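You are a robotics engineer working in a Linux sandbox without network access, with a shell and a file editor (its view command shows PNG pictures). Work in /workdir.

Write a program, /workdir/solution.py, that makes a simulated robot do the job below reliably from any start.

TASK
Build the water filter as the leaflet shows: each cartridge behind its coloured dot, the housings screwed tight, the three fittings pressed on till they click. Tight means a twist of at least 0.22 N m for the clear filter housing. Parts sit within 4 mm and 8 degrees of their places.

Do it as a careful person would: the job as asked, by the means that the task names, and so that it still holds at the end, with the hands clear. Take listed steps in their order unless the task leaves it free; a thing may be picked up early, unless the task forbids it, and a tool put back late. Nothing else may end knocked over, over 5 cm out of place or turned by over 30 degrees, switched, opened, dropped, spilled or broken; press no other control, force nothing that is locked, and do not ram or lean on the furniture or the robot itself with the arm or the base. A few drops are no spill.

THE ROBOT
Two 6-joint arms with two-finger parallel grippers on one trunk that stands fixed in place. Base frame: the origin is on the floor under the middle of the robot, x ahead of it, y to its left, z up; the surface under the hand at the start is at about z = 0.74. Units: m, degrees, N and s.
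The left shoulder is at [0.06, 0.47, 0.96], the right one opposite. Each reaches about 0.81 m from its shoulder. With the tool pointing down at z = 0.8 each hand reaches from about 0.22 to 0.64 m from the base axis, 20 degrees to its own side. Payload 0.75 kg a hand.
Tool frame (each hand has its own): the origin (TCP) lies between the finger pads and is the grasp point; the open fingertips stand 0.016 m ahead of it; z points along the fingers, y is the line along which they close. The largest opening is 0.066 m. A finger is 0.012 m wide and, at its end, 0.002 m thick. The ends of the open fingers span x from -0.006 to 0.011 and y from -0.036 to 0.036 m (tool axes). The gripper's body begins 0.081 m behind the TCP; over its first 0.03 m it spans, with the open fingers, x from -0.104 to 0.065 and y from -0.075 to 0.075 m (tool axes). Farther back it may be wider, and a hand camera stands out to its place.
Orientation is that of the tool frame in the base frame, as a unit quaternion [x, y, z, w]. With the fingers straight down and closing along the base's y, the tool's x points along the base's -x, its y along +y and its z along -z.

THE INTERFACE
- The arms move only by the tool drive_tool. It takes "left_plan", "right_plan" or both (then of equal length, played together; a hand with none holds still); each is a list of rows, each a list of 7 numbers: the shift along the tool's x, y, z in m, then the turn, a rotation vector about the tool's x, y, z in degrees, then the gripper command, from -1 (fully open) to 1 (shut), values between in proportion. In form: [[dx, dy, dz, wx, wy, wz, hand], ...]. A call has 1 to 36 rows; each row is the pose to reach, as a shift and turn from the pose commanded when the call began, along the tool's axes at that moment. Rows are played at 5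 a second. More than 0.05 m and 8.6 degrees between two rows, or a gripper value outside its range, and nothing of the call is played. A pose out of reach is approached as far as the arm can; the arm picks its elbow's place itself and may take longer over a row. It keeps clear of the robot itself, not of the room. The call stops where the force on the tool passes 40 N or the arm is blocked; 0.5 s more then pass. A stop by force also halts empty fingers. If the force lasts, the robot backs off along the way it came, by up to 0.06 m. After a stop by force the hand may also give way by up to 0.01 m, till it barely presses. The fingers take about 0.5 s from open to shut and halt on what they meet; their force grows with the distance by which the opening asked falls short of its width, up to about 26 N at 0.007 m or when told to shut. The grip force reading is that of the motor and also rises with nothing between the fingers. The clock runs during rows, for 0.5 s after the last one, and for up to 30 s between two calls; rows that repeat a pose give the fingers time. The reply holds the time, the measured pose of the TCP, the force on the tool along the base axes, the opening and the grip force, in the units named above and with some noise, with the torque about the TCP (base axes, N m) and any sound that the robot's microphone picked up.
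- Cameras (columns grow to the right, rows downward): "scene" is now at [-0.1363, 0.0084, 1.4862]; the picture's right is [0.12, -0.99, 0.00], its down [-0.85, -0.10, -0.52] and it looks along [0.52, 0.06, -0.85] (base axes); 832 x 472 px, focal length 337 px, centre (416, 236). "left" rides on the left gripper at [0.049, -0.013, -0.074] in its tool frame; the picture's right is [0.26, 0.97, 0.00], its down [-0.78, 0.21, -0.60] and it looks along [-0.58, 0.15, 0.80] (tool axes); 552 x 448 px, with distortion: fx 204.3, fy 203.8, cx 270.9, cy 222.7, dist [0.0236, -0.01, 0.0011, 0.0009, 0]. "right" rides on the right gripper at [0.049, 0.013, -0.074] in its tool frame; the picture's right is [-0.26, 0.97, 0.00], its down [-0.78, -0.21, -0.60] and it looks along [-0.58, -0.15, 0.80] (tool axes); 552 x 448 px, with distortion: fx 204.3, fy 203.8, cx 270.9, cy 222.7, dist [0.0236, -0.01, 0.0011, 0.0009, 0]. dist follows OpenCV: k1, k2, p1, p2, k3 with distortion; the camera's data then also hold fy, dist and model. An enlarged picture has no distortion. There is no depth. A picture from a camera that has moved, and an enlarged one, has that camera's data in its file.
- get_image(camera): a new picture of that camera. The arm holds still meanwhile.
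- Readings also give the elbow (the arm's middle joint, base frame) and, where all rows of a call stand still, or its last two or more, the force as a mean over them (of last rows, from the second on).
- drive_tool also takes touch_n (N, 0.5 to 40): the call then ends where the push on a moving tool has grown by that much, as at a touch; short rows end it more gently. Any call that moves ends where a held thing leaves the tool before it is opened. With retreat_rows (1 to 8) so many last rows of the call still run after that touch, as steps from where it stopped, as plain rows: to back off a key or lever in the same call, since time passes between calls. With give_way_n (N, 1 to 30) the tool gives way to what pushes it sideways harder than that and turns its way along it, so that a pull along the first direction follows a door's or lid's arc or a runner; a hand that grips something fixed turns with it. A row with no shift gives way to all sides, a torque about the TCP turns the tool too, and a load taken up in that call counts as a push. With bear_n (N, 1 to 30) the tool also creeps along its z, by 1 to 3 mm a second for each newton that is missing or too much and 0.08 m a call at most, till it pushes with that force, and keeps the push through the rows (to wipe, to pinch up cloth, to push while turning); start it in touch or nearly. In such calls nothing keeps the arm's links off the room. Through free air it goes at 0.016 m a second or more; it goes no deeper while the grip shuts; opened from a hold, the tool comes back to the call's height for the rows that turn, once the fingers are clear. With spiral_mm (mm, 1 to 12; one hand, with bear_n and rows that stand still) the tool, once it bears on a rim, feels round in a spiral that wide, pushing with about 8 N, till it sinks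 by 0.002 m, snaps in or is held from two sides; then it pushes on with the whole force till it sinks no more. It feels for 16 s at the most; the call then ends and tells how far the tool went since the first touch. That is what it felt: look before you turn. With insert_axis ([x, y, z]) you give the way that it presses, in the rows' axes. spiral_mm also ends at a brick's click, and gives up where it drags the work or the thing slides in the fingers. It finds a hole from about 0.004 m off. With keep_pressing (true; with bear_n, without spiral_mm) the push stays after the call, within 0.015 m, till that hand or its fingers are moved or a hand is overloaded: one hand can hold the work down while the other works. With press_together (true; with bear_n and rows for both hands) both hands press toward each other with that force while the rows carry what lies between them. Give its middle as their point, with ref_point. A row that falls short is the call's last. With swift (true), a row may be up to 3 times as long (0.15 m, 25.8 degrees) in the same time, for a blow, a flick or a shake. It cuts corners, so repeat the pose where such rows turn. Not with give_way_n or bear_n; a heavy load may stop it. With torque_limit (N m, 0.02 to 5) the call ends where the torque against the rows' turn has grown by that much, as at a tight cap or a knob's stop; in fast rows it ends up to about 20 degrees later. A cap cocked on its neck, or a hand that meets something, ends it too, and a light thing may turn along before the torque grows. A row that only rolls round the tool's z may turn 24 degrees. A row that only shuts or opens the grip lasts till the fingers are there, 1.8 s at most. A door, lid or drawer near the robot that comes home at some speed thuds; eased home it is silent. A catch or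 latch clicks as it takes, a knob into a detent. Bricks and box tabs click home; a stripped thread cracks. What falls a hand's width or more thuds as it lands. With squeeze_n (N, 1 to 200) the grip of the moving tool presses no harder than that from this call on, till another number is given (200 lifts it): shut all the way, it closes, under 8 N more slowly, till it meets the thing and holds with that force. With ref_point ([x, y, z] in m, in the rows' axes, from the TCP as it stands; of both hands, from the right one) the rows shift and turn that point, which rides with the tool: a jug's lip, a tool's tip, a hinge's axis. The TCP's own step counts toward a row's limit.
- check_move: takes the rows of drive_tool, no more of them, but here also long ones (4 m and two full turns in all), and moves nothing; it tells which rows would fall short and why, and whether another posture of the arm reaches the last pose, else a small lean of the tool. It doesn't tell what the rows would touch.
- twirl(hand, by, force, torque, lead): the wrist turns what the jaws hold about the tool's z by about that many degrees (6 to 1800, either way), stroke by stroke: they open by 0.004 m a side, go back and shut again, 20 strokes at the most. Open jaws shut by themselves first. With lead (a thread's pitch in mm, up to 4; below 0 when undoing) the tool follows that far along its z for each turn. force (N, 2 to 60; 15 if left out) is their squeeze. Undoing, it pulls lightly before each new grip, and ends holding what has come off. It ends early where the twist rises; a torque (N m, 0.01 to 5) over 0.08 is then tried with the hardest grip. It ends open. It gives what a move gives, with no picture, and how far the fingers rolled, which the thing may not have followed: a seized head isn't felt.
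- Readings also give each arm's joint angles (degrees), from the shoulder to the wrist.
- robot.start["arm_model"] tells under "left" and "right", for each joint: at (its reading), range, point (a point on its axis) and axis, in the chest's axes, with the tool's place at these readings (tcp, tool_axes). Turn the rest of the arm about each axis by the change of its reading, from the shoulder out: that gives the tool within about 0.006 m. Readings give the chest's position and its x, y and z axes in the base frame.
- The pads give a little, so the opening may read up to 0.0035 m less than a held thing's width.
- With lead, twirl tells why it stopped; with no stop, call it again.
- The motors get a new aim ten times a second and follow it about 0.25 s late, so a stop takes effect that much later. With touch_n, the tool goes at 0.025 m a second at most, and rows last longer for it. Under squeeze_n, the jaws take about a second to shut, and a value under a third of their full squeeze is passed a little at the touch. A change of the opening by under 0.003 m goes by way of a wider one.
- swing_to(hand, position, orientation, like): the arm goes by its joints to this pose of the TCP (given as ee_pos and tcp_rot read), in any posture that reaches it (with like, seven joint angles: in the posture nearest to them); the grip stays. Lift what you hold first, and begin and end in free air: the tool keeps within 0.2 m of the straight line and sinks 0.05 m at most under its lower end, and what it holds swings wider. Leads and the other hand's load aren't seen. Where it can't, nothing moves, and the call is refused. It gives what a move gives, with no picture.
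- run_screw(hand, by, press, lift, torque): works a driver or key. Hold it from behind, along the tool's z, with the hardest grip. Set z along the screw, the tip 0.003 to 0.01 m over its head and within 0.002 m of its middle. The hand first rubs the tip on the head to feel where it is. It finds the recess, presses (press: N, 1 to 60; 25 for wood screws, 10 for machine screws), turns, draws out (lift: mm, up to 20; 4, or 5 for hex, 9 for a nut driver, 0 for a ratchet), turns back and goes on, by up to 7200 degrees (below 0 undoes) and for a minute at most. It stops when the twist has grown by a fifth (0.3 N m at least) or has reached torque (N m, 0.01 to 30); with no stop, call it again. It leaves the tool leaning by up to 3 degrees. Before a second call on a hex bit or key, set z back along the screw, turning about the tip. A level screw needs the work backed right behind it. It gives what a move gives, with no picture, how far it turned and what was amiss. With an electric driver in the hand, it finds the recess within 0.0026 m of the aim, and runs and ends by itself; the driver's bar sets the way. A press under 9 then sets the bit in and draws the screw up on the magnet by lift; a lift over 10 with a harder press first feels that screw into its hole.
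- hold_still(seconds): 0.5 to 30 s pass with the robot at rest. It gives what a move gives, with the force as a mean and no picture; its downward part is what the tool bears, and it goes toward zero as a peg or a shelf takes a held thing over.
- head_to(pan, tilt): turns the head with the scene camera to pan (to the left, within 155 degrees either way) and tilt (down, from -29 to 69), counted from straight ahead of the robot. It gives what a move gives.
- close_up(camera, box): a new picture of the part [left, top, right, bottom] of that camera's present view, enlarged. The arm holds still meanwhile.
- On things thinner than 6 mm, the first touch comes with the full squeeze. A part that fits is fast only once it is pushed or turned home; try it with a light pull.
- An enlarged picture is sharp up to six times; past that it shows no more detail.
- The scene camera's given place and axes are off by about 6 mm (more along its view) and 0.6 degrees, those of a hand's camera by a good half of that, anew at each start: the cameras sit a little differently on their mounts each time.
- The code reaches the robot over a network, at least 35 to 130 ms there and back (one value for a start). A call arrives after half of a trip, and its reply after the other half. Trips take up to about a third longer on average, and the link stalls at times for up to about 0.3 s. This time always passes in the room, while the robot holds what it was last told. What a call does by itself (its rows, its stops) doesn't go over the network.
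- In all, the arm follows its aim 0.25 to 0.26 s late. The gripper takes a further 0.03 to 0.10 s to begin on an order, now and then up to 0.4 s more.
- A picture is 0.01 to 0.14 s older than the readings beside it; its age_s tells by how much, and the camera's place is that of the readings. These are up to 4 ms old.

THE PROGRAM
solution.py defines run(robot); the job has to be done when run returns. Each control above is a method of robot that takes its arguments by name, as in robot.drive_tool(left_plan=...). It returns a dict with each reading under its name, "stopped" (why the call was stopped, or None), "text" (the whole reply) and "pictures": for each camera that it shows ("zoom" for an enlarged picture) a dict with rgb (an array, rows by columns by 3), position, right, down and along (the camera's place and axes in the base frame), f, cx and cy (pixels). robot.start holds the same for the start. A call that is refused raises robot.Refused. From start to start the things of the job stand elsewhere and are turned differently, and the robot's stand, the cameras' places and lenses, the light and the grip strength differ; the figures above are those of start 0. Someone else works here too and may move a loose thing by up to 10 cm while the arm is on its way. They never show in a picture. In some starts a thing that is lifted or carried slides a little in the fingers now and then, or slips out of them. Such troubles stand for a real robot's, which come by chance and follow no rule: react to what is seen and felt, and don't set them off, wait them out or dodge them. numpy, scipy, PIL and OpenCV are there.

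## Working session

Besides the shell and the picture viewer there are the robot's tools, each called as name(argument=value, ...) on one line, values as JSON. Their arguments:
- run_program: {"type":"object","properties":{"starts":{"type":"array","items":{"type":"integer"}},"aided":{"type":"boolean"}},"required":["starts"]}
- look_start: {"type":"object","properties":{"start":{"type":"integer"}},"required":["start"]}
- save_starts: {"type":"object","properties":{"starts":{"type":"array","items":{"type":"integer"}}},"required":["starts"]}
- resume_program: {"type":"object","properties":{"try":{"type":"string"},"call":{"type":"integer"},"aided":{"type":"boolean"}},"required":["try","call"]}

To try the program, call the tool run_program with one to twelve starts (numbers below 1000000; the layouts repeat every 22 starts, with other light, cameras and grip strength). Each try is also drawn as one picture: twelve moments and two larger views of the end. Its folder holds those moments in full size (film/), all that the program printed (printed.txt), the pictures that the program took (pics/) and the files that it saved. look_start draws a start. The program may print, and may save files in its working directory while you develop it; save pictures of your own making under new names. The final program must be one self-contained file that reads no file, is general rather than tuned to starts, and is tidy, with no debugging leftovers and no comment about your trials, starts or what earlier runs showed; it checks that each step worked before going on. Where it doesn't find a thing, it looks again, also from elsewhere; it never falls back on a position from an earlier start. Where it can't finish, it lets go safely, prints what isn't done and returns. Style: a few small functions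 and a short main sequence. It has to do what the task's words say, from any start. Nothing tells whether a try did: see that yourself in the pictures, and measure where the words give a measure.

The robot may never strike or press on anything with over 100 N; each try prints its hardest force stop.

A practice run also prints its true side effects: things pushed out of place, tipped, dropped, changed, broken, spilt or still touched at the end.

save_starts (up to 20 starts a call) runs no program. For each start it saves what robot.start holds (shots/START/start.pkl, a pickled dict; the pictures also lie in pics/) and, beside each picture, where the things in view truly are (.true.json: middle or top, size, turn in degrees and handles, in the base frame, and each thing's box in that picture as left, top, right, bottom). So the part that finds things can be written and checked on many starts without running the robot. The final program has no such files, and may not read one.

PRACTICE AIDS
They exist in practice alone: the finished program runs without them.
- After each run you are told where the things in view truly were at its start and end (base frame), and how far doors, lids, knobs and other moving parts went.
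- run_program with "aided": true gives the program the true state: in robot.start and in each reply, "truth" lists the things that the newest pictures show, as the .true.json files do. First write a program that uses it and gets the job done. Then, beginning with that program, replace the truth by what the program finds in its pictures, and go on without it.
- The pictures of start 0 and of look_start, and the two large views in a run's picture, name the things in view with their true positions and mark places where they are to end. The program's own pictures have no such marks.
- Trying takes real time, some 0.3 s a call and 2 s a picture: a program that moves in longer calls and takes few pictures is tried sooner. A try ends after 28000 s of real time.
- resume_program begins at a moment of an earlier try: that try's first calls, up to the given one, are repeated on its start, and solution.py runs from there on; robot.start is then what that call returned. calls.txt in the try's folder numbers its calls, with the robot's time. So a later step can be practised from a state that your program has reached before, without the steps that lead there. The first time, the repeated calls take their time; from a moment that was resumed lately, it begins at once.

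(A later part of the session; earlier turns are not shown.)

```bash
cd /workdir && cat src/50_arm.py src/60_plan.py src/70_bench.py
```

```text
# ---------------------------------------------------------------- arms

UPPER_ARM, FOREARM, HAND = 0.3059, 0.3, 0.2
ELBOW_CRANK = radians([0, -11.31, 11.31, 0, 0, 0])
JOINTS = [0, 1, 3, 4, 5, 6]
OPEN = 0.066
STICKING = 0.016
MOST_LEAD = np.array([[0.025], [0.1]])
FLEX = deviations(1.3, 0.4)


class Setback(Exception):
    """A step did not work; it may after a new look."""


class Arm:
    """An arm whose readings are off by joint offsets and flex, and whose joints stick."""

    def __init__(self, robot, belief, side):
        self.robot, self.belief, self.side = robot, belief, side
        model = robot.start["arm_model"][side]
        self.shoulder = np.add(model["point"][1], robot.start["chest position"])
        self.mirror = np.where([1, 0, 0, 1, 0, 1], -np.sign(self.shoulder[1]), 1)
        self.limits = np.sort((radians(model["range"])[JOINTS].T - ELBOW_CRANK) * self.mirror, axis=0)
        self.limits += radians([[3, 3, 30, 4, 4, 4], [-3, -2, -8, -4, -4, -4]])
        self.offsets = belief.add(np.r_[radians([1.5, 1.5, 1.5, 2, 2, 3.5]), 0.002, 0.002, 0.002])
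        self.flex = belief.add(FLEX)
        self.reading, self.opening, self.lead = None, OPEN, np.zeros((2, 3))
        self.read(robot.start)
        self.command = self.reading
        self.camera = Camera(robot, belief, side, deviations(np.array([3.5, 3.5, 6]), 0.4), self)

    def forward(self, angles):
        azimuth, lean, elbow, *wrist = angles
        T = frame(self.shoulder, UP * azimuth) @ frame(rotvec=(0, lean, 0)) @ frame(UP * UPPER_ARM, (0, elbow, 0))
        return T @ frame(UP * FOREARM, UP * wrist[0]) @ frame(rotvec=(0, wrist[1], 0)) @ frame(UP * HAND, UP * wrist[2])

    def inverse(self, poses, roll=0.0):
        """Joint angles for the poses, stretched out where too far, with the forearm's roll near roll."""
        poses = np.array(poses)
        wrist = poses[:, :3, 3] - HAND * poses[:, :3, 2] - self.shoulder
        span = norm(wrist, axis=1)
        azimuth = np.arctan2(wrist[:, 1], wrist[:, 0])
        elbow = np.arccos(((span ** 2 - UPPER_ARM ** 2 - FOREARM ** 2) / (2 * UPPER_ARM * FOREARM)).clip(-1, 0.98))
        lean = np.arccos(wrist[:, 2] / span) - np.arctan2(FOREARM * np.sin(elbow), UPPER_ARM + FOREARM * np.cos(elbow))
        R = Rotation.from_euler("ZY", np.c_[azimuth, lean + elbow]).inv().as_matrix() @ poses[:, :3, :3]
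        flip = np.where(R[:, 0, 2] * np.cos(roll) + R[:, 1, 2] * np.sin(roll) < 0, -1, 1)
        return np.c_[azimuth, lean, elbow, np.arctan2(flip * R[:, 1, 2], flip * R[:, 0, 2]),
                     flip * np.arccos(R[:, 2, 2].clip(-1, 1)), np.arctan2(flip * R[:, 2, 1], -flip * R[:, 2, 0])]

    def pose(self, x=None):
        """Where the tool truly is."""
        x = self.belief.mean if x is None else x
        return frame(x[self.offsets][6:]) @ twisted(self.forward(self.angles + x[self.offsets][:6]), x[self.flex])

    def angles_for(self, poses, roll=0.0):
        """What the joints read when the tool is truly at these poses."""
        x = self.belief.mean
        return self.inverse(frame(-x[self.offsets][6:]) @ np.array(poses) @ inv(twisted(np.eye(4), x[self.flex])),
                            roll) - x[self.offsets][:6]

    def within_reach(self, pose):
        """The pose, drawn toward the shoulder where it would stretch the arm."""
        wrist = apply(pose, (0, 0, -HAND)) - self.shoulder
        return frame(wrist * (1, 1, 0) * min(np.sqrt(0.57 ** 2 - wrist[2] ** 2) / norm(wrist[:2]) - 1, 0)) @ pose

    def read(self, reply):
        before, self.reply = self.reading, reply
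        self.reading = frame(reply[self.side + "_ee_pos"], Rotation.from_quat(reply[self.side + "_tcp_rot"]).as_rotvec())
        self.angles = self.inverse([self.reading], radians(reply[self.side + "_joint angles"][4]) * self.mirror[3])[0]
        self.width, self.force = reply[self.side + "_gripper_width"], np.array(reply[self.side + "_force"])
        if before is not None:
            keep = np.exp(-norm(difference(self.reading, before) * [4, 4, 4, 1, 1, 1]))
            self.belief.loosen(self.flex, np.diag(FLEX ** 2) * (1 - keep ** 2), keep)

    def order(self, control, **arguments):
        try:
            self.read(getattr(self.robot, control)(**arguments))
        except self.robot.Refused as refusal:
            raise Setback(str(refusal))
        if "left the tool" in self.reply["text"]:
            self.command = self.reading
            raise Setback("the part has slipped out of the fingers")

    def drive(self, commands, **options):
        """Play commanded poses; tells why it stopped, if it did."""
        for first in range(0, len(commands), 36):
            twists = [difference(pose, self.command) for pose in commands[first:first + 36]]
            rows = [[*t[:3].tolist(), *np.degrees(t[3:]).tolist(), 1 - 2 * self.opening / OPEN] for t in twists]
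            self.order("drive_tool", **{self.side + "_plan": rows}, **options)
            if self.reply["stopped"] or "bear_n" in options:
                self.command = self.reading
                return self.reply["stopped"]
            if "out of reach" in self.reply["text"]:
                self.command = self.aim(self.pose())
                return None
            self.command = twisted(self.command, twists[-1])

    def aim(self, pose):
        """The command that brings the tool to a true pose from above."""
        reading = self.forward(self.angles_for([pose], self.angles[3])[0])
        return twisted(reading, (self.lead @ reading[:3, :3]).ravel())

    def lag(self):
        """The shift and turn by which the tool trails its command, in the room's axes."""
        return difference(self.command, self.reading).reshape(2, 3) @ self.reading[:3, :3].T

    def follow(self, poses, step=0.025, **options):
        stops = [self.command] + [self.aim(pose) for pose in poses]
        return self.drive([T for a, b in zip(stops, stops[1:]) for T in line(a, b, step)], **options)

    def lift(self, height, step, back=UP):
        self.follow([frame(back * (height + STICKING)) @ self.pose()], step)

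    def lower(self, pose, point=PINCH, tolerance=0.015, back=UP):
        """Come down on a pose, where the joints' friction acts alike each time, till the point is over its place."""
        for attempt in range(12):
            rise = max(STICKING + 0.008 - (self.pose() - pose)[:3, 3] @ back * 2.5, 0)
            if self.follow([frame(back * rise) @ pose, pose] if rise > 0.003 else [pose], 0.012):
                raise Setback("the hand met something on its way down")
            self.lead = (self.lead + (self.lag() - self.lead) / (attempt + 1.2)).clip(-MOST_LEAD, MOST_LEAD)
            off = apply(self.pose(), point) - apply(pose, point)
            miss = norm(off - 0.7 * back * (off @ back))
            if miss < tolerance * (1 + 0.05 * attempt):
                return
        if miss > tolerance + 0.004:
            raise Setback("the hand does not get where it should")

    def bear(self, force, rows=6, **options):
        """Creep straight down till the tool pushes with that force; tells whether something clicked."""
        self.drive([self.command] * rows, bear_n=force, insert_axis=(-UP @ self.pose()[:3, :3]).tolist(), **options)
        return "snap" in self.reply["text"] or "click" in self.reply["text"]

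    def swing(self, angles):
        """Go to these joint angles, in rows if the arm finds no way of its own."""
        pose = self.forward(angles)
        like = np.insert(np.degrees(angles * self.mirror + ELBOW_CRANK), 2, 0)
        try:
            self.order("swing_to", hand=self.side, position=pose[:3, 3].tolist(), like=like.tolist(),
                       orientation=Rotation.from_matrix(pose[:3, :3]).as_quat().tolist())
            self.command = self.reading if self.reply["stopped"] else pose
        except Setback:
            stops = [self.command] + [self.forward(between) for between in np.linspace(self.angles, angles, 13)[1:]]
            self.drive([T for a, b in zip(stops, stops[1:]) for T in line(a, b, 0.03)])
        if self.reply["stopped"]:
            raise Setback(self.reply["stopped"])

    def grip(self, opening, **options):
        self.opening = float(np.clip(opening, 0, OPEN))
        self.drive([self.command], **options)

# ---------------------------------------------------------------- planning

CRUISE = TABLE + 0.2
TRUNK_FRONT = 0.585
OTHER_KIT = -0.37
TILTS, AZIMUTHS = radians(np.arange(0, 61, 5)), radians(np.arange(0, 360, 10))
Grasp = namedtuple("Grasp", "arm tilt azimuth turn")
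Move = namedtuple("Move", "cost grasp part seat")
Seat = namedtuple("Seat", "shape host at yaw entry clearance", defaults=[0, 0])


def hand_points(opening):
    """Points on the hand's surface, but for the very fingertips."""
    finger = np.array([(x, y, z) for z in np.arange(-0.07, 0.01, 0.013) for y in (0.003, min(0.04, 0.01 - 0.55 * z))
                       for x in (0.011 - 0.22 * z, 0.002, -0.007 + 0.37 * z)]) + (0, opening / 2, 0)
    boxes = [np.array(np.meshgrid(*[np.linspace(a, b, int((b - a) / 0.024) + 2) for a, b in box.reshape(3, 2)])).reshape(3, -1).T
             for box in HAND_BOXES]
    return np.vstack([finger, finger * (1, -1, 1), *boxes])


def gap_to_cylinders(points, cylinders):
    x, y, z = np.moveaxis(points, -1, 0).astype(np.float32, order="C")
    gap = np.ones_like(x)
    for u, v, radius, bottom, top in np.float32(cylinders):
        gap = np.minimum(gap, np.maximum(np.sqrt((x - u) ** 2 + (y - v) ** 2) - radius, np.maximum(z - top, bottom - z)))
    return gap


def gap_to_fixtures(points, bench, base):
    """The gap to the table, the slab, the two leaflets and the other kit."""
    x, y, z = np.moveaxis(apply(inv(bench), points), -1, 0)
    leaflets = np.max([0.08 + 0.3 * z - x, z - 0.3, np.minimum(abs(y) - 0.2, y + 0.41)], axis=0)
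    slab = (abs(apply(inv(base), points)) - SLAB).max(-1)
    return np.min([leaflets, np.maximum(y - OTHER_KIT, z - 0.03), slab + 0.008, z + 0.008], axis=0)


def crowding(gap):
    return np.where(gap < 0.004, np.inf, (np.maximum(0.025 - gap, 0) / 0.01) ** 2)


def grasp_poses(foot, shape, azimuths=AZIMUTHS, tilts=TILTS):
    """The tool's poses, by tilt and azimuth, that pinch a part whose foot is there."""
    poses = []
    for tilt in tilts:
        tip = (FINGER[0] - PINCH) @ (np.sin(tilt), 0, np.cos(tilt))
        point = foot + UP * max(shape.grip_height, tip - 0.001)
        poses.append([tool_pose(point, azimuth, tilt) @ frame(-PINCH) for azimuth in azimuths])
    return np.array(poses)


def carried(poses, points):
    return points @ poses[..., :3, :3].swapaxes(-1, -2) + poses[..., None, :3, 3]


def opening_for(shape):
    return min(OPEN, shape.grip_width + 0.022)


def strain(arm, poses, lift, cruise):
    """The cost of working between these poses and lift above them, and of getting there; endless where the arm cannot."""
    low = angles = arm.angles_for(poses)
    cost = (radians(35) / low[:, 2]) ** 3 + (low[:, 2] / radians(130)) ** 8
    for height in sorted([0, lift, cruise / 2, cruise]):
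        angles = arm.angles_for(raised(poses, height), angles[:, 3])
        margin = np.minimum(angles - arm.limits[0], arm.limits[1] - angles) + np.eye(6)[2] * (height > lift)
        margin, bend = margin.min(1), angles[:, 4] * np.sign(low[:, 4])
        cost += np.where((margin < 0) | (bend < radians(10)), np.inf, np.exp(-margin / 0.12) + np.exp(1 - bend / 0.25)) / 2
    wrist = raised(poses, cruise)[:, :3] @ (0, 0, -HAND, 1)
    cost += np.where(norm(wrist - arm.shoulder, axis=1) > 0.63, np.inf, 0)
    cost += crowding(poses[:, :3] @ (0, 0, -0.07, 1) @ (1, 0, 0.4) - TRUNK_FRONT)
    return cost + 0.7 * (low[:, 3] ** 2 + (low[:, 5] / 1.5) ** 2) * (1 - 0.7 * (low[:, 4] > 0.9))


def own_costs(shape):
    """The cost of each tilt and azimuth. A nozzle or neck must point out between the fingers, ahead or back,
    unless the fingers lean far enough to reach in under the neck."""
    tilts, angle = TILTS[:, None], abs(wrapped(AZIMUTHS))
    room = np.where((tilts > radians(38)) & (shape is SPOUT), radians(51) + tilts, radians(15.5) + 0.3 * tilts)
    aside = np.minimum(angle / room, (np.pi - angle) / radians(12)) * bool(shape.tubes)
    return tilts / 0.3 + np.where(aside > 1, np.inf, 3 * aside ** 4)


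def way_back(tool, shape):
    """The way on which an open hand leaves a part, and comes to it: upward, but along itself from under the spout's neck."""
    return -tool[:3, 2] if shape is SPOUT else UP


def steps_of(angle):
    return int(round(angle / AZIMUTHS[1])) % len(AZIMUTHS)


def carry_costs(source, own, yaw, target):
    """The cost of a carry between two stations, by arm, tilt, azimuth and the part's turn."""
    count = np.arange(len(AZIMUTHS))
    return (source + np.roll(own, steps_of(yaw), 1))[..., None] + target[:, :, (count[:, None] + count) % len(count)]


def cheapest(costs, arms, turn=None):
    """The least of such costs and its grasp, for any turn or for the one given."""
    costs = costs if turn is None else costs[..., [steps_of(turn)]]
    arm, tilt, azimuth, steps = np.unravel_index(costs.argmin(), costs.shape)
    return costs.min(), Grasp(arms[arm], TILTS[tilt], AZIMUTHS[azimuth], AZIMUTHS[steps] if turn is None else turn)


# ---------------------------------------------------------------- the bench

UPRIGHT = np.array([1, 1, 0, 0, 0, 1])
ANYWHERE, THIS_KIT, WELL_WITHIN = np.array([[(-0.29, 0.27), (-0.46, 0.37)], [(-0.25, 0.19), (-0.35, 0.335)],
                                            [(-0.19, 0.06), (-0.32, 0.26)]])
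LOW_ROUTES = [(TABLE + height, 0) for height in (0.07, 0.1, 0.135, 0.17)]
HIGH_ROUTES = [(CRUISE, back) for back in np.arange(0, 0.2, 0.04)]
BASE_SHIFTS = [deviations(0.6, 0.25) * UPRIGHT, deviations(4, 2) * UPRIGHT]


class Bench:
    """The robot and all that it knows of the things before it."""

    def __init__(self, robot):
        self.robot, self.belief = robot, Belief()
        self.arms = [Arm(robot, self.belief, side) for side in ("left", "right")]
        self.head = Camera(robot, self.belief, "scene", deviations(np.array([5, 5, 9]), 0.6))
        self.base = Thing(self.belief, BASE)
        self.parts = [Thing(self.belief, shape) for shape in [RING, CAP, HOUSING] * 3 + CARTRIDGES + [ELBOW, KNOB, SPOUT]]
        self.origin, self.dots, self.refuted = None, np.zeros((3, 3)), []

    def held(self, arm):
        return [part for part in self.parts if part.carrier is arm]

    def known(self):
        return [thing for thing in [self.base] + self.parts if thing.anchor is not None]

    def loose(self):
        return [part for part in self.parts if part.anchor is not None and not part.carrier]

    def missing(self, shape):
        return [part for part in self.parts if part.shape is shape and part.anchor is None]

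    def refute(self, part):
        """Forget a part that is not where it seemed to be, and ask more of the next sighting there."""
        self.refuted.append(part.foot())
        part.forget()

    def doubt(self, spot):
        return 1.15 ** sum(norm(spot - other) < 0.03 for other in self.refuted)

    def cylinders(self, without=()):
        return np.vstack([thing.shape.cylinders(thing.pose()) for thing in self.known() if thing not in without] + [np.zeros((0, 5))])

    def blockers(self, thing=None):
        """The cylinders that may hide a thing."""
        rings = [part for part in self.known() if part.shape is RING]
        host = [thing.carrier] if thing and thing.shape is CAP else []
        held = [placed(BEADS, ring.pose()) for ring in rings if ring.carrier in self.arms and ring is not thing]
        return np.vstack([self.cylinders([thing] + host + rings)] + held) + (0, 0, 0.001, 0.001, 0)

    def model(self, picture, thing):
        """The edge model of a thing together with the parts that are seated on it."""
        members = [(thing, np.eye(4))] + [(part, part.local()) for part in self.parts if part.carrier is thing and part.seated]
        models = [(visible_edges(picture, member.shape, self.blockers(member)), T) for member, T in members]
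        return lambda eye, pose: np.vstack([moved_edges(partial(model, pose=pose @ T), T, eye) for model, T in models])

    def gap(self, points, without=()):
        gap = gap_to_cylinders(points, self.cylinders(without))
        return gap if self.origin is None else np.minimum(gap, gap_to_fixtures(points, self.origin, self.base.pose()))

    def spots(self, step, room, area=ANYWHERE, without=()):
        """Places on the table with that much room around them."""
        spots = apply(self.origin, np.mgrid[slice(*area[0], step), slice(*area[1], step), :1].reshape(3, -1).T)
        fixtures = gap_to_fixtures(spots + UP * 0.1, self.origin, raised(self.base.pose(), 0.1)) - 0.008
        return spots[np.minimum(gap_to_cylinders(spots, self.cylinders(without)), fixtures) > room]

    def look(self, camera, thing, picture=None):
        """Fit the thing in a picture and learn from it; tells whether it was there."""
        picture = picture or camera.picture(apply(thing.pose(), thing.shape.hull))
        picture.pose = camera.pose()
        return self.observe(camera, picture, thing, self.model(picture, thing))

    def observe(self, camera, picture, body, model):
        spread, gain = self.belief.spread(lambda x: picture.pose @ inv(camera.pose(x)) @ body.pose(x), deviations(0.25, 0.12))
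        found = fit(picture, model, body.pose(), spread)
        if found.quality > SEEN:
            self.belief.learn(gain, found)
        return found.quality > SEEN

    def look_for(self, camera, thing, *spreads, picture=None):
        """Look at a thing that may have moved by one of these spreads, the least that explains the picture."""
        margin = np.r_[np.eye(3), -np.eye(3)][:, None] * spreads[-1][:3]
        picture = picture or camera.picture((apply(thing.pose(), thing.shape.hull) + margin).reshape(-1, 3))
        for spread in spreads:
            thing.loosen(spread)
            if self.look(camera, thing, picture):
                return True
        return False

    def tool_costs(self, arm, part, poses, lift):
        """The cost of each of these poses of the tool at a part, with room to rise by lift."""
        costs = strain(arm, poses, lift, CRUISE + part.shape.grip_height - apply(poses[0], PINCH)[2])
        able = np.isfinite(costs)
        costs[able] += crowding(self.gap(carried(poses[able], hand_points(opening_for(part.shape))), [part]).min(1))
        return costs

    def station_costs(self, part, foot, lift):
        """The cost, by arm, tilt and azimuth, of gripping the part with its foot there."""
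        grips = grasp_poses(foot, part.shape).reshape(-1, 4, 4)
        stages = [(grips, lift)] + [(grips @ frame((0, 0, -0.1)), 0)] * (part.shape is SPOUT)
        return np.reshape([np.max([self.tool_costs(arm, part, *stage) for stage in stages], 0) for arm in self.arms], (2, len(TILTS), -1))

    def travel(self, arm, pose):
        """Go up, across by the joints, and down to the pose. A part is carried no higher than it needs to be."""
        held = self.held(arm)
        points = np.vstack([hand_points(arm.width), FINGER] + [apply(part.local(), part.shape.hull) for part in held])
        rolls = arm.angles[3], arm.angles_for([pose])[0, 3]
        for height, back in LOW_ROUTES * bool(held) + HIGH_ROUTES:
            ends = [raised(T, max(height - apply(T, points)[:, 2].min(), least)) for T, least in ((arm.pose(), 0), (pose, 0.02))]
            stops = [arm.angles_for([frame((-k, 0, 0.7 * k)) @ ends[end]], rolls[end])[0].clip(*arm.limits)
                     for end, k in ((0, back), (1, back), (1, 0))]
            path = np.array([arm.forward(angles) for angles in np.linspace(stops[0], stops[1], 20)])
            if self.gap(carried(path, points), held).min() > (0.03 if height < CRUISE else 0.02):
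                break
        arm.follow([raised(ends[0], STICKING)])
        for angles in stops if back else stops[2:]:
            arm.swing(angles)
        arm.lead = arm.lag()
        arm.lower(pose)

    def park(self, arms=None):
        for arm in arms or self.arms:
            pose = tool_pose(arm.shoulder + (0.2, 0, 0.1), 0, 0)
            if norm(difference(arm.pose(), pose)) > 0.15:
                self.travel(arm, pose)
```

```bash
cd /workdir && cat src/75_survey.py src/80_handle.py
```

```text
# ---------------------------------------------------------------- looking about

HAND_VIEWS = [(-0.1, 0.1, 50), (0.0, 0.33, -90), (-0.2, 0.25, 0), (-0.15, 0.08, -20)]


def find_base(bench):
    head, base = bench.head, bench.base
    spots = np.mgrid[0.3:0.8:0.004, -0.35:0.35:0.004, TABLE:1].reshape(3, -1).T
    for pan in (0, 15, -15):
        bench.robot.head_to(pan=pan, tilt=45)
        head.mount(bench.robot.get_image(camera="scene"))
        picture = head.picture(spots)
        for yaw in radians([0, 6, -6, 12, -12]):
            for spot in likely_spots(picture, BASE, spots, 2, yaw):
                base.put(frame(spot, UP * yaw), deviations(15, 3) * UPRIGHT)
                if read_base(bench, head):
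                    bench.origin = base.pose() if bench.origin is None else bench.origin
                    return
    raise Setback("the filter base is not to be seen")


def read_base(bench, camera):
    """Look at the base, take the camera's white from it, and read its dots."""
    picture = camera.picture(apply(bench.base.pose(), BASE.hull))
    if not bench.look(camera, bench.base, picture):
        return False
    picture.pose = camera.pose()
    picture.white = camera.white = picture.colour_at(apply(bench.base.pose(), BASE.skin))
    dots = apply(bench.base.pose(), DOTS)
    seen = ~hidden_by(dots[:, 1], picture.pose[:3, 3], bench.blockers(bench.base))
    bench.dots += np.array([picture.likeness(dots, colour).mean(1) * seen for colour in DOT_COLOURS]).T
    return True


def cartridge_order(bench):
    """The cartridge for each boss, by the dots."""
    orders = sorted(permutations(range(3)), key=lambda order: -bench.dots[range(3), order].sum())
    if bench.dots[range(3), orders[0]].sum() - bench.dots[range(3), orders[1]].sum() < 0.3:
        raise Setback("the coloured dots cannot be read")
    return [CARTRIDGES[k] for k in orders[0]]


def calibrate(bench, arm):
    """Learn where the hand's camera and joints truly are, from the fingers and from the base."""
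    side = np.sign(arm.shoulder[1])
    for first, shift, turn, tilt in ((True, (-0.1, 0.08, 0.23), 0, 15), (False, (-0.06, 0.04, 0.22), 30, 30)):
        place = bench.base.pose()[:3, 3] + np.multiply(shift, (1, side, 1))
        bearing = np.arctan2(*(place - arm.shoulder)[1::-1])
        bench.travel(arm, arm.within_reach(tool_pose(place, bearing + radians(turn) * side, radians(tilt))))
        for opening in (0.025, OPEN) if first else ():
            arm.grip(opening)
            arm.grip(opening)
            edges = finger_edges(arm.width)
            bench.observe(arm.camera, arm.camera.picture(apply(arm.pose(), edges[:, :3]), True), arm, lambda *_: edges)
        read_base(bench, arm.camera)
    bench.park()


def survey(bench, camera):
    """Check the loose parts' places on the table, and look for those that are missing, in this kit's area first."""
    table = bench.spots(0.05, 0)
    picture = camera.picture(np.vstack([table, table + 0.1 * UP]))
    eye = picture.pose[:3, 3]
    for part in [] if camera.arm else bench.loose():
        if not hidden_by(apply(part.pose(), part.shape.skin), eye, bench.blockers(part)).any():
            pose = aligned(picture, part.shape, part.foot(), [yaw_of(part.pose())])
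            if judge(picture, part.shape, pose, bench.blockers(part))[0] < 0.8 * part.sureness:
                part.forget()
    for (area, least), shape in product([(THIS_KIT, SURE), (ANYWHERE, 1.2 * SURE)], EASIEST_FIRST):
        if bench.missing(shape):
            spots = bench.spots(0.003, shape.radius - 0.004, area)
            in_view = ~hidden_by(spots + shape.skin[-1, 2] * UP, eye, bench.blockers()) | (shape is RING)
            identify(bench, camera, picture, shape, spots[in_view], least)


def identify(bench, camera, overview, shape, spots, least):
    """Put missing parts of this shape at the spots where the overview, and then a closer look, surely show them."""
    yaws = radians(np.arange(0, 360, 5)) if shape.tubes else [0]

    def judged(picture, spot):
        return judge(picture, shape, aligned(picture, shape, spot, yaws), bench.blockers())

    hints = [judged(overview, spot) for spot in likely_spots(overview, shape, spots, len(bench.missing(shape)) + 3)]
    for hint, pose in sorted(hints, key=lambda pair: -pair[0]):
        spot, missing = pose[:3, 3], bench.missing(shape)
        if missing and hint > 0.7 * least * bench.doubt(spot) and gap_to_cylinders(spot, bench.cylinders()) > shape.radius - 0.005:
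            sureness, pose = judged(camera.picture(np.vstack([apply(frame(spot, UP * yaw), shape.hull) for yaw in yaws])), spot)
            if sureness > least * bench.doubt(spot):
                missing[0].put(pose, shape.leeway((4, 4, 0), 0, 6))
                missing[0].sureness = hint


def find(bench, shape):
    """The loose parts of this shape, looked for from the head and, if need be, from the hands."""
    def found():
        return [part for part in bench.known() if part.shape is shape and not part.seated]

    def complete():
        return found() and all(part.anchor is not None for part in bench.parts if part.shape.height > 0.05)

    bench.park()
    survey(bench, bench.head)
    for arm in bench.arms:
        side = np.sign(arm.shoulder[1])
        for x, y, azimuth in HAND_VIEWS:
            if not complete():
                view = tool_pose(apply(bench.origin, (x, y * side, 0.26)), radians(azimuth) * side, 0)
                bench.travel(arm, arm.within_reach(view))
                bench.look(arm.camera, bench.base)
                survey(bench, arm.camera)
        bench.park()
    if not found():
        raise Setback(f"no {shape.name} is to be seen")
    return found()


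# ---------------------------------------------------------------- handling parts

TIGHT, PITCH = 0.3, 0.002
ON_THREAD, SCREWED_HOME = 0.0395, 0.034
AWKWARD = 14
RING_STAGES = [(3, radians(2.5)), (3, radians(4)), (10, radians(6))]
MOST_SLIDE = radians(12)


def seat_pose(seat):
    return (seat.host.pose() if seat.host else np.eye(4)) @ frame(seat.at, UP * (seat.yaw or 0))


def plan(bench, parts, seat):
    """The next move toward filling the seat: straight there, to a spot to be gripped anew, or a neighbour out of the way."""
    goal, own = seat_pose(seat), own_costs(seat.shape)
    sources = {part: bench.station_costs(part, part.foot(), 0.05) for part in parts}
    target = bench.station_costs(parts[0], goal[:3, 3], seat.clearance + 0.02)

    def last_leg(pose, source):
        turn = None if seat.yaw is None else yaw_of(goal) - yaw_of(pose)
        return cheapest(carry_costs(source, own, yaw_of(pose), target), bench.arms, turn)

    moves = [Move(*last_leg(part.pose(), sources[part]), part, seat) for part in parts]
    part = min(parts, key=lambda part: (sources[part] + TILTS[:, None]).min())
    if min(move.cost for move in moves) > AWKWARD:
        moves += stopovers(bench, part, lambda pose, stop: last_leg(pose, stop)[0] + 4)
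    if min(move.cost for move in moves) > 2 * AWKWARD:
        moves = clearings(bench, part, part.foot() if sources[part].min() >= target.min() else goal[:3, 3]) or moves
    move = min(moves, key=lambda move: move.cost)
    if not np.isfinite(move.cost):
        raise Setback(f"no way is found to carry the {seat.shape.name}")
    return move


def stopovers(bench, part, cost_after):
    """The moves that put the part down elsewhere on the table."""
    moves, yaw = [], yaw_of(part.pose())
    source, own = bench.station_costs(part, part.foot(), 0.05), own_costs(part.shape)
    for spot in free_spots(bench, part) if np.isfinite(source).any() else ():
        stop = bench.station_costs(part, spot, 0.05)
        costs = carry_costs(source, own, yaw, stop)
        for turn in AZIMUTHS[::2] if part.shape.tubes else [None]:
            cost, grasp = cheapest(costs, bench.arms, turn)
            pose = frame(spot, UP * (yaw + grasp.turn))
            if np.isfinite(cost) and bench.gap(apply(raised(pose, 0.02), part.shape.hull), [part]).min() > 0.015:
                moves.append(Move(cost + cost_after(pose, stop), grasp, part, Seat(part.shape, None, spot, yaw_of(pose))))
    return moves


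def clearings(bench, part, place):
    """The moves that take the most hindering neighbour away from a place, and not next to other things."""
    others = [other for other in bench.loose() if other is not part]
    for neighbour in sorted(others, key=lambda other: norm((other.foot() - place)[:2]) - other.shape.height)[:3]:
        shunned = [place] * 5 + [thing.foot() for thing in bench.known() if thing is not neighbour]
        moves = stopovers(bench, neighbour, lambda pose, _: 12 * np.exp(-norm((shunned - pose[:3, 3])[:, :2], axis=1) / 0.06).sum())
        if moves:
            return moves


def free_spots(bench, part):
    """The roomiest places to put a part down."""
    spots = bench.spots(0.01, part.shape.radius + 0.015, WELL_WITHIN, [part])
    return peaks(spots, bench.gap(spots + UP * 0.005, [part]) + bench.gap(spots + UP * 0.09, [part]), 0.045, 20, 0)


def pick(bench, part, grasp):
    arm, shape = grasp.arm, part.shape
    aside = grasp.azimuth - AZIMUTHS[steps_of(yaw_of(part.pose()))]
    back = way_back(tool_pose(0, grasp.azimuth, grasp.tilt), shape)

    def above(height):
        return grasp_poses(part.foot() + back * height, shape, [yaw_of(part.pose()) + aside], [grasp.tilt])[0, 0]

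    top, flat = shape.height - shape.grip_height, shape.height < 0.015
    arm.opening = opening_for(shape)
    bench.travel(arm, above(top + 0.045))
    for height, tolerance in ((min(top + 0.012, 0.03), 0.003), (0.004 * flat, 0.0012)):
        if not bench.look_for(arm.camera, part, shape.leeway((2, 2, 0), 0, 6), shape.leeway((6, 6, 0), 0, 10)):
            bench.refute(part)
            raise Setback(f"the {shape.name} is not where it was")
        arm.lower(above(height), PINCH, tolerance, back)
    if flat:
        arm.bear(1)
    arm.grip(0)
    nudge = shape.leeway((1.5, 1.5, 0.3), 0.7, 3)
    if abs(arm.width + 0.001 - shape.grip_width) > 0.003 or not bench.look_for(arm.camera, part, nudge, 3 * nudge):
        raise Setback(f"the {shape.name} is not in the fingers")
    part.hand_to(arm)
    arm.lift(0.02, 0.01)


def check_hold(bench, part, picture=None):
    """See how the part lies in the fingers now, as it may have slid."""
    arm, slide = part.carrier, part.shape.leeway((1, 1, 1), 1.5, 1.5)
    if arm.width < part.shape.grip_width - 0.006 or not bench.look_for(arm.camera, part, slide, 4 * slide, 8 * slide, picture=picture):
        raise Setback(f"the {part.shape.name} has slipped")


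def look_at_seat(bench, part, seat, scope):
    """In one picture, see the held part and what lies within the scope's points."""
    camera = part.carrier.camera
    picture = camera.picture(np.vstack([apply(part.pose(), part.shape.hull), scope]))
    check_hold(bench, part, picture)
    if norm(difference(part.local(), part.anchor)[3:]) > MOST_SLIDE:
        raise Setback(f"the {part.shape.name} has turned in the fingers")
    if seat.host is not bench.base:
        bench.look_for(camera, seat.host, seat.host.shape.leeway((0.2, 0.2, 0), 0.3, 0), picture=picture)
    return bench.look_for(camera, bench.base, *BASE_SHIFTS, picture=picture)


def press_in(bench, part, seat, place):
    """Press the held part in, as gently as it needs; tells whether it went home."""
    arm = part.carrier

    def home(margin):
        return (part.pose() - seat.host.pose() @ place)[2, 3] < margin

    if seat.shape.name in STUBS:
        return arm.bear(12, spiral_mm=4) or home(0.004) and arm.bear(24)
    if seat.shape is RING:
        for rows, most_lean in RING_STAGES:
            arm.bear(2, rows)
            look_at_seat(bench, part, seat, apply(seat.host.pose() @ place, RING.hull))
            if norm(part.pose()[:2, 2]) > most_lean:
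                return False
        return home(0.008)
    arm.bear(3, 16)
    if not home(seat.entry / 2):
        arm.bear(6, spiral_mm=4)
    return home(max(seat.entry / 2, 0.003))


def insert(bench, part, seat, place):
    """Bring the held part over its place and press it in. Where it catches, try again toward the side that was held up."""
    arm, aside = part.carrier, np.zeros(3)

    def above(height):
        return frame(UP * height + aside) @ seat.host.pose() @ place @ inv(part.local())

    bench.travel(arm, above(seat.clearance + 0.022))
    if not look_at_seat(bench, part, seat, apply(bench.base.pose(), BASE.hull)):
        raise Setback("the filter base is not where it was")
    if seat.clearance > 0.1:
        arm.lower(above(seat.clearance + 0.006), part.local()[:3, 3], 0.002)
        arm.lower(above(seat.clearance - 0.03))
    for attempt in range(8 if seat.shape is RING else 4):
        arm.lower(above(seat.entry + 0.009), part.local()[:3, 3])
        look_at_seat(bench, part, seat, apply(seat.host.pose() @ place, part.shape.hull))
        arm.lower(above(seat.entry + 0.0035), part.local()[:3, 3], 0.0006 if seat.shape is RING else 0.001)
        if press_in(bench, part, seat, place):
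            return
        lean = part.pose()[:3, 2] * (1, 1, 0)
        aside = aside / 2 + 0.0009 * unit(-lean if norm(lean) > radians(2) else np.array([np.cos(2.4 * attempt), np.sin(2.4 * attempt), 0]))
        arm.lift(seat.entry, 0.008)
    raise Setback(f"the {part.shape.name} does not go home")


def let_go(arm, part, carrier):
    arm.grip(opening_for(part.shape))
    part.hand_to(carrier)
    arm.lift(part.shape.height - part.shape.grip_height + 0.02, 0.008, way_back(arm.pose(), part.shape))


def set_down(bench, part, pose):
    arm = part.carrier
    bench.travel(arm, raised(pose, 0.03) @ inv(part.local()))
    check_hold(bench, part)
    arm.lower(raised(pose, 0.005) @ inv(part.local()), part.local()[:3, 3], 0.003)
    arm.bear(2)
    foot, yaw = part.pose()[:3, 3], yaw_of(part.pose())
    let_go(arm, part, None)
    part.put(frame((*foot[:2], TABLE), UP * yaw), part.shape.leeway((3, 3, 0), 0, 4))


def check_seat(bench, camera, part, place):
    """See whether a part sits on its place, and take it as seated if so."""
    play = part.shape.leeway((0.7, 0.7, 1), 1, 6)
    if not bench.look_for(camera, part, play, 4 * play):
        return part.forget()
    miss = difference(part.local(), place)
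    if norm(miss[:3]) < 0.004 and norm(miss[3:]) < radians(6):
        part.put(place, part.shape.leeway((0.4, 0.4, 0.4), 0.4, 0), part.carrier)
        part.seated = True


def mount(bench, part, grasp, seat):
    """Put the held part on its seat, let go, and see that it sits there."""
    arm, yaw = grasp.arm, yaw_of(part.pose()) + grasp.turn - yaw_of(seat.host.pose()) if seat.yaw is None else seat.yaw
    place = frame(seat.at, UP * yaw)
    insert(bench, part, seat, place)
    let_go(arm, part, seat.host)
    part.put(place, np.zeros(6), seat.host)
    bench.look_for(arm.camera, bench.base, 2 * BASE_SHIFTS[0], BASE_SHIFTS[1])
    check_seat(bench, arm.camera, part, place)
    if not part.seated:
        raise Setback(f"the {part.shape.name} does not sit right")


def left_on(bench, seat):
    """The part, if any, that has been left on the seat, well or badly."""
    place = frame(seat.at, UP * (seat.yaw or 0))

    def there():
        return [part for part in bench.parts if part.shape is seat.shape and part.carrier is seat.host
                and norm(part.local()[:3, 3] - seat.at) < 0.03]

    for part in [] if there() else bench.missing(seat.shape)[:1]:
        part.put(place, part.shape.leeway((1, 1, 3), 4, 12), seat.host)
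        picture = bench.head.picture(apply(part.pose(), part.shape.hull))
        if not bench.look(bench.head, part, picture) or judge(picture, part.shape, part.pose(), bench.blockers(part))[0] < SURE:
            part.forget()
        elif seat.shape.name not in STUBS:
            check_seat(bench, bench.head, part, place)
    return there()


def plan_strokes(bench, housing):
    """The arm, the tilt and the azimuths, clockwise from above, of the best strokes round a housing."""
    costs, options = bench.station_costs(housing, housing.foot(), 0.02) + TILTS[:, None] / 0.3, []
    for count in range(3, 11):
        window = np.array([np.roll(costs, k, 2) for k in range(count + 1)])
        cost, grasp = cheapest((window.mean(0) + 40 / count)[..., None], bench.arms)
        options.append((cost, grasp.arm, grasp.tilt, grasp.azimuth - AZIMUTHS[:count + 1]))
    cost, *best = min(options, key=lambda option: option[0])
    if not np.isfinite(cost):
        raise Setback("there is no room to turn the housing")
    return best


def stroke(arm, axis, angle):
    """Grip, turn clockwise about the upright axis till the twist is tight, and open; tells the turn and the stop."""
    arm.grip(0)
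    start = arm.pose()
    turns = np.linspace(0, -angle, int(angle / radians(5)) + 1)[1:]
    stopped = arm.follow([frame(axis, UP * turn) @ frame(-axis) @ start for turn in turns], 0.04, torque_limit=TIGHT)
    turned = wrapped(yaw_of(start) - yaw_of(arm.pose()))
    arm.grip(OPEN)
    return turned, stopped


def screw(bench, housing):
    arm, tilt, azimuths = plan_strokes(bench, housing)

    def grips(height):
        return raised(grasp_poses(housing.foot(), HOUSING, azimuths, [tilt])[0], height)

    arm.opening = OPEN
    bench.park()
    bench.travel(arm, grips(0.04)[0])
    stalls = 0
    for _ in range(60):
        bench.base.loosen(deviations(1, 0.4) * UPRIGHT)
        bench.look(arm.camera, housing)
        arm.lower(grips(0)[0], PINCH, 0.002)
        turned, stopped = stroke(arm, housing.foot(), azimuths[0] - azimuths[-1])
        housing.anchor[2, 3] = max(housing.anchor[2, 3] - PITCH * turned / (2 * np.pi), SCREWED_HOME)
        arm.follow(grips(0.022)[max(steps_of(turned + 0.2) - 1, 0)::-1], 0.04)
        stalls = stalls + 1 if stopped and turned < radians(15) else 0
        if stalls == 2:
            bench.look_for(arm.camera, housing, HOUSING.leeway((0, 0, 2), 0, 0))
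            if housing.local()[2, 3] < SCREWED_HOME + 0.0025:
                return
    raise Setback("the housing does not come tight")
```

```bash
cd /workdir && cat src/90_run.py dev/h.py dev/none.py dev/watch.py dev/ed.py dev/mocks.sh
```

```text
# ---------------------------------------------------------------- the job

TRIES = 10


def put_aside(bench, part, rank):
    """Put a held part down on the table, at the handiest place or the next handiest."""
    places = np.array([frame(spot, UP * yaw) for spot in free_spots(bench, part) for yaw in AZIMUTHS])
    costs = bench.tool_costs(part.carrier, part, places @ inv(part.local()), 0.05) + 10 * norm(places[:, :3, 3] - part.foot(), axis=1)
    costs += [crowding(bench.gap(apply(raised(place, 0.02), part.shape.hull), [part]).min()) for place in places]
    set_down(bench, part, places[np.argsort(costs)[5 * rank]])


def recover(bench):
    """After a setback: put down what is held, and take the hands clear."""
    for arm, attempt in product(bench.arms, range(3)):
        try:
            for part in bench.held(arm):
                if arm.width < part.shape.grip_width - 0.006:
                    part.forget()
                elif attempt < 2:
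                    put_aside(bench, part, attempt)
                else:
                    part.forget()
                    for _ in range(3):
                        arm.bear(2, 25)
            if arm.opening < OPEN:
                arm.grip(OPEN)
            bench.park([arm])
        except Setback as trouble:
            print("setback:", trouble)


def install(bench, seat):
    """Get a part of the seat's shape onto the seat, in several tries if need be."""
    for attempt in range(TRIES):
        try:
            left = left_on(bench, seat) if attempt else []
            if left and left[0].seated:
                return left[0]
            move = plan(bench, left or find(bench, seat.shape), seat)
            pick(bench, move.part, move.grasp)
            if move.seat is seat:
                mount(bench, move.part, move.grasp, seat)
                return move.part
            set_down(bench, move.part, seat_pose(move.seat))
        except Setback as trouble:
            print("setback:", trouble)
            recover(bench)
            bench.base.loosen(BASE_SHIFTS[1])
            if not read_base(bench, bench.head):
                find_base(bench)
    raise Setback(f"the {seat.shape.name} is not in place")


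def build(bench):
    base, bosses = bench.base, [1, 0, 2]
    for k in bosses:
        install(bench, Seat(RING, base, (*BOSSES[k], 0.028), None, 0.015, 0.027))
    order = cartridge_order(bench)
    cartridges = [install(bench, Seat(order[k], base, (*BOSSES[k], 0.0435), None, 0.0115, 0.012)) for k in bosses]
    for cartridge in cartridges:
        install(bench, Seat(CAP, cartridge, (0, 0, 0.0943), None, 0.006, 0.006))
    for k in bosses:
        screw(bench, install(bench, Seat(HOUSING, base, (*BOSSES[k], ON_THREAD), None, 0.0035, 0.111)))
    for shape, yaw in ((ELBOW, np.pi / 2), (KNOB, None), (SPOUT, -np.pi / 2)):
        install(bench, Seat(shape, base, (*STUBS[shape.name], 0.028), yaw, 0.012, 0.012))


def run(robot):
    bench = Bench(robot)
    try:
        bench.park()
        find_base(bench)
        for arm in bench.arms:
            calibrate(bench, arm)
        build(bench)
        print("The water filter is built.")
    except Setback as trouble:
        print("Not done:", trouble)
    recover(bench)

# ---- experiment helpers
import pickle, time
from PIL import Image
np.set_printoptions(precision=2, suppress=True, linewidth=170)
def mm(v): return np.round(np.array(v) * ([1000] * 3 + [57.3] * 3)[:len(v)], 1)
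def draw(pic, model, pose, name):
    px, n, c, _ = linearise(pic, model, pose, np.eye(6)[:, :1]); im = pic.rgb.copy(); im[pic.usable == 0] *= 0.8; im[pic.usable == 0, 2] += 30
    im = im.clip(0, 255).astype(np.uint8)
    if len(px):
        o, s = pic.nearest_edges(px, n, c, 2)
        for p, oo, ss in zip(px, o, s): cv2.circle(im, tuple(np.round(p).astype(int).tolist()), 1, (0, 220, 0) if abs(oo) < 1 and ss > .3 else (255, 0, 255), -1)
    Image.fromarray(im).save(name, quality=88)
def extra(r): return [l[:250] for l in r['text'].split('\n') if not l.startswith(('clock', 'left_', 'right_', 'chest', 'head pan', 'left joints', 'right joints', 'truth'))]
import traceback, base64, zlib
FILE = []; FITS = []; MOVES = []; N = [0, 0, 0]; LAST = {}
def log(*a):
    if not FILE: FILE.append(open('log.txt', 'w'))
    print('#%d' % N[1], *a, file=FILE[0], flush=True)
def brief(a, tag=''):
    r = a.reply; log(tag, 't%.0f' % r['clock'], mm(a.pose()[:3, 3]), 'F', r[a.side + '_force'], 'M', r[a.side + '_moment'], 'w', a.width, extra(r))
class Spy:
    def __init__(s, robot): s.robot = robot; s.start = robot.start; s.Refused = robot.Refused
    def __getattr__(s, name):
        def call(**kw):
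            if N[1] > CAP_CALLS: raise KeyboardInterrupt
            N[1] += 1; r = getattr(s.robot, name)(**kw); LAST['r'] = r
            if kw.get('camera') == 'scene' and 'truth' in r: LAST['truth'] = r['truth']
            e = [l for l in extra(r) if not l.startswith('stops so far')]
            if e and name not in ('close_up', 'get_image'): log('   ', name, [l.replace('; the commanded pose is now the measured one', ' C=M').replace('approached as far as the arm can', '').replace('it sank and bears again, or is held from two sides', 'sank')[:150] for l in e])
            return r
        return call
_fit = fit
def fit(picture, model, pose, spread):
    f = _fit(picture, model, pose, spread); LAST['f'] = f, spread; return f
_observe = Bench.observe
def observe(self, camera, picture, body, model):
    before = body.pose(); ok = _observe(self, camera, picture, body, model); f, spread = LAST['f']; N[0] += 1
    name = body.shape.name if hasattr(body, 'shape') else 'fingers'
    draw(picture, model, f.pose, 'fit%03d_%s.jpg' % (N[0], name.replace(' ', '_')))
    FITS.append(dict(n=N[0], call=N[1], name=name, cam=picture.pose, f=picture.focal, c=picture.centre, usable=np.packbits(picture.usable), prior=before, pose=f.pose, spread=spread, q=f.quality, count=f.count, camera=camera.name, hand=camera.arm.pose() if camera.arm else None))
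    log('  fit%d' % N[0], camera.name, name, 'OK' if ok else 'BAD', 'q%.2f' % f.quality, 'n%d' % f.count, 'chi%.1f' % norm(f.unknowns), mm(difference(f.pose, before)))
    return ok
Bench.observe = observe
_lower = Arm.lower
def lower(self, pose, point=PINCH, tolerance=0.015, back=UP):
    n = N[1]; _lower(self, pose, point, tolerance, back); miss = apply(self.pose(), point) - apply(pose, point)
    MOVES.append(dict(call=N[1], n=N[1] - n, miss=miss, tol=tolerance, angles=self.angles))
    if N[1] - n > 8: log('  lower x%d' % (N[1] - n), mm(miss), np.degrees(self.angles).round())
Arm.lower = lower
def dump(): pickle.dump((FITS, MOVES), open('log.pkl', 'wb'))
def truth_text(T, names, every=False): return [(t['name'][:5], *t['centre'], t['yaw'], t['tilt']) for t in T if any(n in t['name'] for n in names) and (every or t['foot_top_z'][0] > 0.745 or t['tilt'] or 'base' in t['name'])]
def show(robot, *names):
    if 'truth' in LAST: log('  truth', truth_text(robot.get_image(camera='scene')['truth'], names))
def hook(name, before=None, after=None, owner=None):
    old = getattr(owner, name) if owner else globals()[name]
    def new(*a, **k):
        if before: before(*a)
        r = old(*a, **k)
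        if after: after(r, *a)
        return r
    setattr(owner, name, new) if owner else globals().__setitem__(name, new)
def print(*a, **k):
    import builtins; builtins.print(*a, **k)
    if 'file' not in k: log('PRINT', *a)
def logged(name):
    old = globals()[name]
    def new(*a):
        t = time.time(); r = old(*a); LAST[name] = r, time.time() - t; return r
    globals()[name] = new
_cheapest = cheapest
def plan_after(r, b, parts, seat):
    cost, g, part, goal = r; c = b.station_costs(part, part.foot(), 0.05)[b.arms.index(g.arm), steps_of(g.tilt * 2), steps_of(g.azimuth)]
    log('PLAN', part.shape.name, 'direct' if goal is seat else 'RELAY %s' % mm(goal.at), g.arm.side, np.degrees(g[1:]).round(), mm(part.foot()), 'pick cost %.1f of %.1f' % (c, cost))
hook('plan', after=plan_after)
hook('pick', after=lambda r, b, p, g: log('in hand', mm(apply(p.local(), (0, 0, p.shape.grip_height))), g.arm.width))
def bear_before(a, force, *r):
    for p in LAST['b'].held(a): log('  bear', force, 'foot in base', mm(apply(inv(LAST['b'].base.pose()), p.pose()[:3, 3])), 'tool yaw %.0f' % np.degrees(yaw_of(inv(LAST['b'].base.pose()) @ a.pose())), 'slid', mm(difference(p.local(), p.anchor)))
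def bear_after(r, a, force, *x):
    for p in LAST['b'].held(a): log('  sunk', mm(apply(inv(LAST['b'].base.pose()), p.pose()[:3, 3])), a.force, a.width)
hook('bear', bear_before, bear_after, Arm)
def las_after(r, b, p, seat, scope):
    T = inv(b.base.pose()) @ p.pose(); log('  seen', mm(T[:3, 3]), 'lean', np.degrees(T[:2, 2]).round(1))
def swing_before(a, angles): LAST['low'] = a.pose()[2, 3]
def swing_after(r, a, angles):
    for p in LAST['b'].held(a): log('  carried', p.shape.name, 'foot at %.0f' % (1000 * (p.pose()[2, 3] - TABLE)), 'sag %.0f' % (1000 * (a.command - a.reading)[2, 3]))
hook('swing', swing_before, swing_after, Arm)
hook('look_at_seat', after=las_after)
hook('put', before=lambda p, anchor, spread, carrier=None: carrier and p.anchor is not None and log('  sits', mm(difference(p.local(), anchor))), owner=Thing)
hook('forget', before=lambda p: log('FORGET', p.shape.name, mm(p.pose()[:3, 3])), owner=Thing)
hook('judge', after=lambda r, pic, sh, pose, bl: (r[0] < 0.32 or pic.focal > 1100) and log('  judge', sh.name, '%.2f' % r[0], mm(r[1][:2, 3]), '%.0f' % np.degrees(yaw_of(r[1])), 'f%d' % pic.focal))
hook('plan_strokes', after=lambda r, b, h: log('STROKES', r[0].side, np.degrees(r[1]).round(), np.degrees(r[2][[0, -1]]).round()))
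def stroke_after(r, a, axis, angle):
    LAST['turn'] = LAST.get('turn', 0) + np.degrees(r[0]); T = truth_text(a.robot.get_image(camera='scene')['truth'], ['housing', 'base']) if 'truth' in LAST and WATCH else ''
    log('  stroke %.0f sum %.0f' % (np.degrees(r[0]), LAST['turn']), bool(r[1]), T and [t[1:] for t in T if t[0] == 'water' or norm(np.array(t[1:3]) - axis[:2]) < .03])
hook('stroke', after=stroke_after)
hook('cartridge_order', before=lambda b: log('DOTS', *b.dots))
CAP_CALLS = 1350; TRIES = 5; WATCH = False; STATE = None; DONE = []
def save_state(b):
    things = [b.base] + b.parts; owners = things + b.arms
    start = dict(b.start0, pictures={k: dict(v, rgb=np.zeros(v['rgb'].shape, np.uint8)) for k, v in b.start0['pictures'].items()}, truth=None)
    s = dict(start=start, mean=b.belief.mean, cov=b.belief.covariance, done=list(DONE), origin=b.origin, dots=b.dots, call=N[1],
             things=[(t.anchor, owners.index(t.carrier) if t.carrier else None, t.seated, t.sureness) for t in things], arms=[(a.lead, a.opening, a.command) for a in b.arms],
             cams=[(c.given, c.white, dict(c.lens, rgb=np.zeros(c.lens['rgb'].shape, np.uint8))) for c in [b.head] + [a.camera for a in b.arms]])
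    open('state%02d_call%d.txt' % (len(DONE), N[1]), 'w').write('STATE = %r\n' % base64.b64encode(zlib.compress(pickle.dumps(s))))
def restore(robot):
    s = pickle.loads(zlib.decompress(base64.b64decode(STATE))); now = robot.start; robot.start = s['start']; b = Bench(robot); things = [b.base] + b.parts; owners = things + b.arms
    for a, v in zip(b.arms, s['arms']): a.read(now); a.lead, a.opening, a.command = v
    b.belief.mean, b.belief.covariance, b.origin, b.dots = s['mean'], s['cov'], s['origin'], s['dots']
    for t, (anchor, k, seated, sure) in zip(things, s['things']): t.anchor, t.carrier, t.seated, t.sureness = anchor, None if k is None else owners[k], seated, sure
    for c, v in zip([b.head] + [a.camera for a in b.arms], s['cams']): c.given, c.white, c.lens = v
    LAST['skip'] = s['done']; N[1] = s['call']; return b
def step(name):
    old = globals()[name]
    def new(b, what):
        if len(DONE) < len(LAST.get('skip', [])): DONE.append(LAST['skip'][len(DONE)]); return DONE[-1] is not None and b.parts[DONE[-1]]
        if len(DONE) >= STOP: raise Setback('dev stop')
        save_state(b); LAST['turn'] = 0; log('STEP', len(DONE), name, what.shape.name, 'real %.0f s' % (time.time() - LAST['t0']))
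        try: r = old(b, what)
        except Setback as e:
            if what.shape.name.endswith(('cartridge', 'housing')) and name == 'install': raise
            print('DEV SKIP', e); recover(b); r = None
        DONE.append(r and b.parts.index(r)); dump(); show(b.robot, what.shape.name, 'base'); return r
    globals()[name] = new
STOP = 99; step('install'); step('screw')
def init_after(r, b, robot): LAST['b'] = b; b.start0 = robot.start
hook('__init__', after=init_after, owner=Bench)
_run = run
def run(robot):
    LAST['t0'] = time.time()
    try:
        if STATE:
            b = restore(Spy(robot))
            try: build(b)
            except Setback as e: print('Not done:', e)
            recover(b)
        else: _run(Spy(robot))
    except KeyboardInterrupt: log('PRINT call cap')
    except Exception: log(traceback.format_exc()); raise
    finally: dump(); log('END real %.0f s' % (time.time() - LAST['t0']), 'began %.0f' % (LAST['t0'] % 100000), 'cpu %.0f' % time.process_time())

WATCH = True
def sub(f,a,b):
    f=__import__('glob').glob('/workdir/src/%s*.py'%f)[0] if f.isdigit() else f
    s=open(f).read(); assert s.count(a)==1,(f,a,s.count(a)); open(f,'w').write(s.replace(a,b))
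def between(f,a,b,new):
    f=__import__('glob').glob('/workdir/src/%s*.py'%f)[0] if f.isdigit() else f
    s=open(f).read(); i=s.index(a); j=s.index(b,i) if b else len(s); open(f,'w').write(s[:i]+new+s[j:])
#!/bin/bash
# dev/mocks.sh starts... : planner summary on the mock
printf '%s\n' "$@" | xargs -P2 -I{} sh -c 'OMP_NUM_THREADS=1 python3 dev/mock.py {} fast > /tmp/mock{}.out 2>&1'
for s in "$@"; do echo "$s: $(grep -E 'PLAN|PRINT|Error' /tmp/mock$s/log.txt | sed -E 's/^#[0-9]+ //; s/PLAN (....)[a-z ]* direct (.)[a-z]* \[ *([0-9]+)\. +([0-9]+)\..* of ([0-9]+).*/\1:\2\3,\4=\5/; s/PLAN (....)[a-z ]* RELAY.*\] (l|r)(eft|ight) .* of ([0-9]+).*/\1>\2\4/' | tr '\n' ' ')"; done
```

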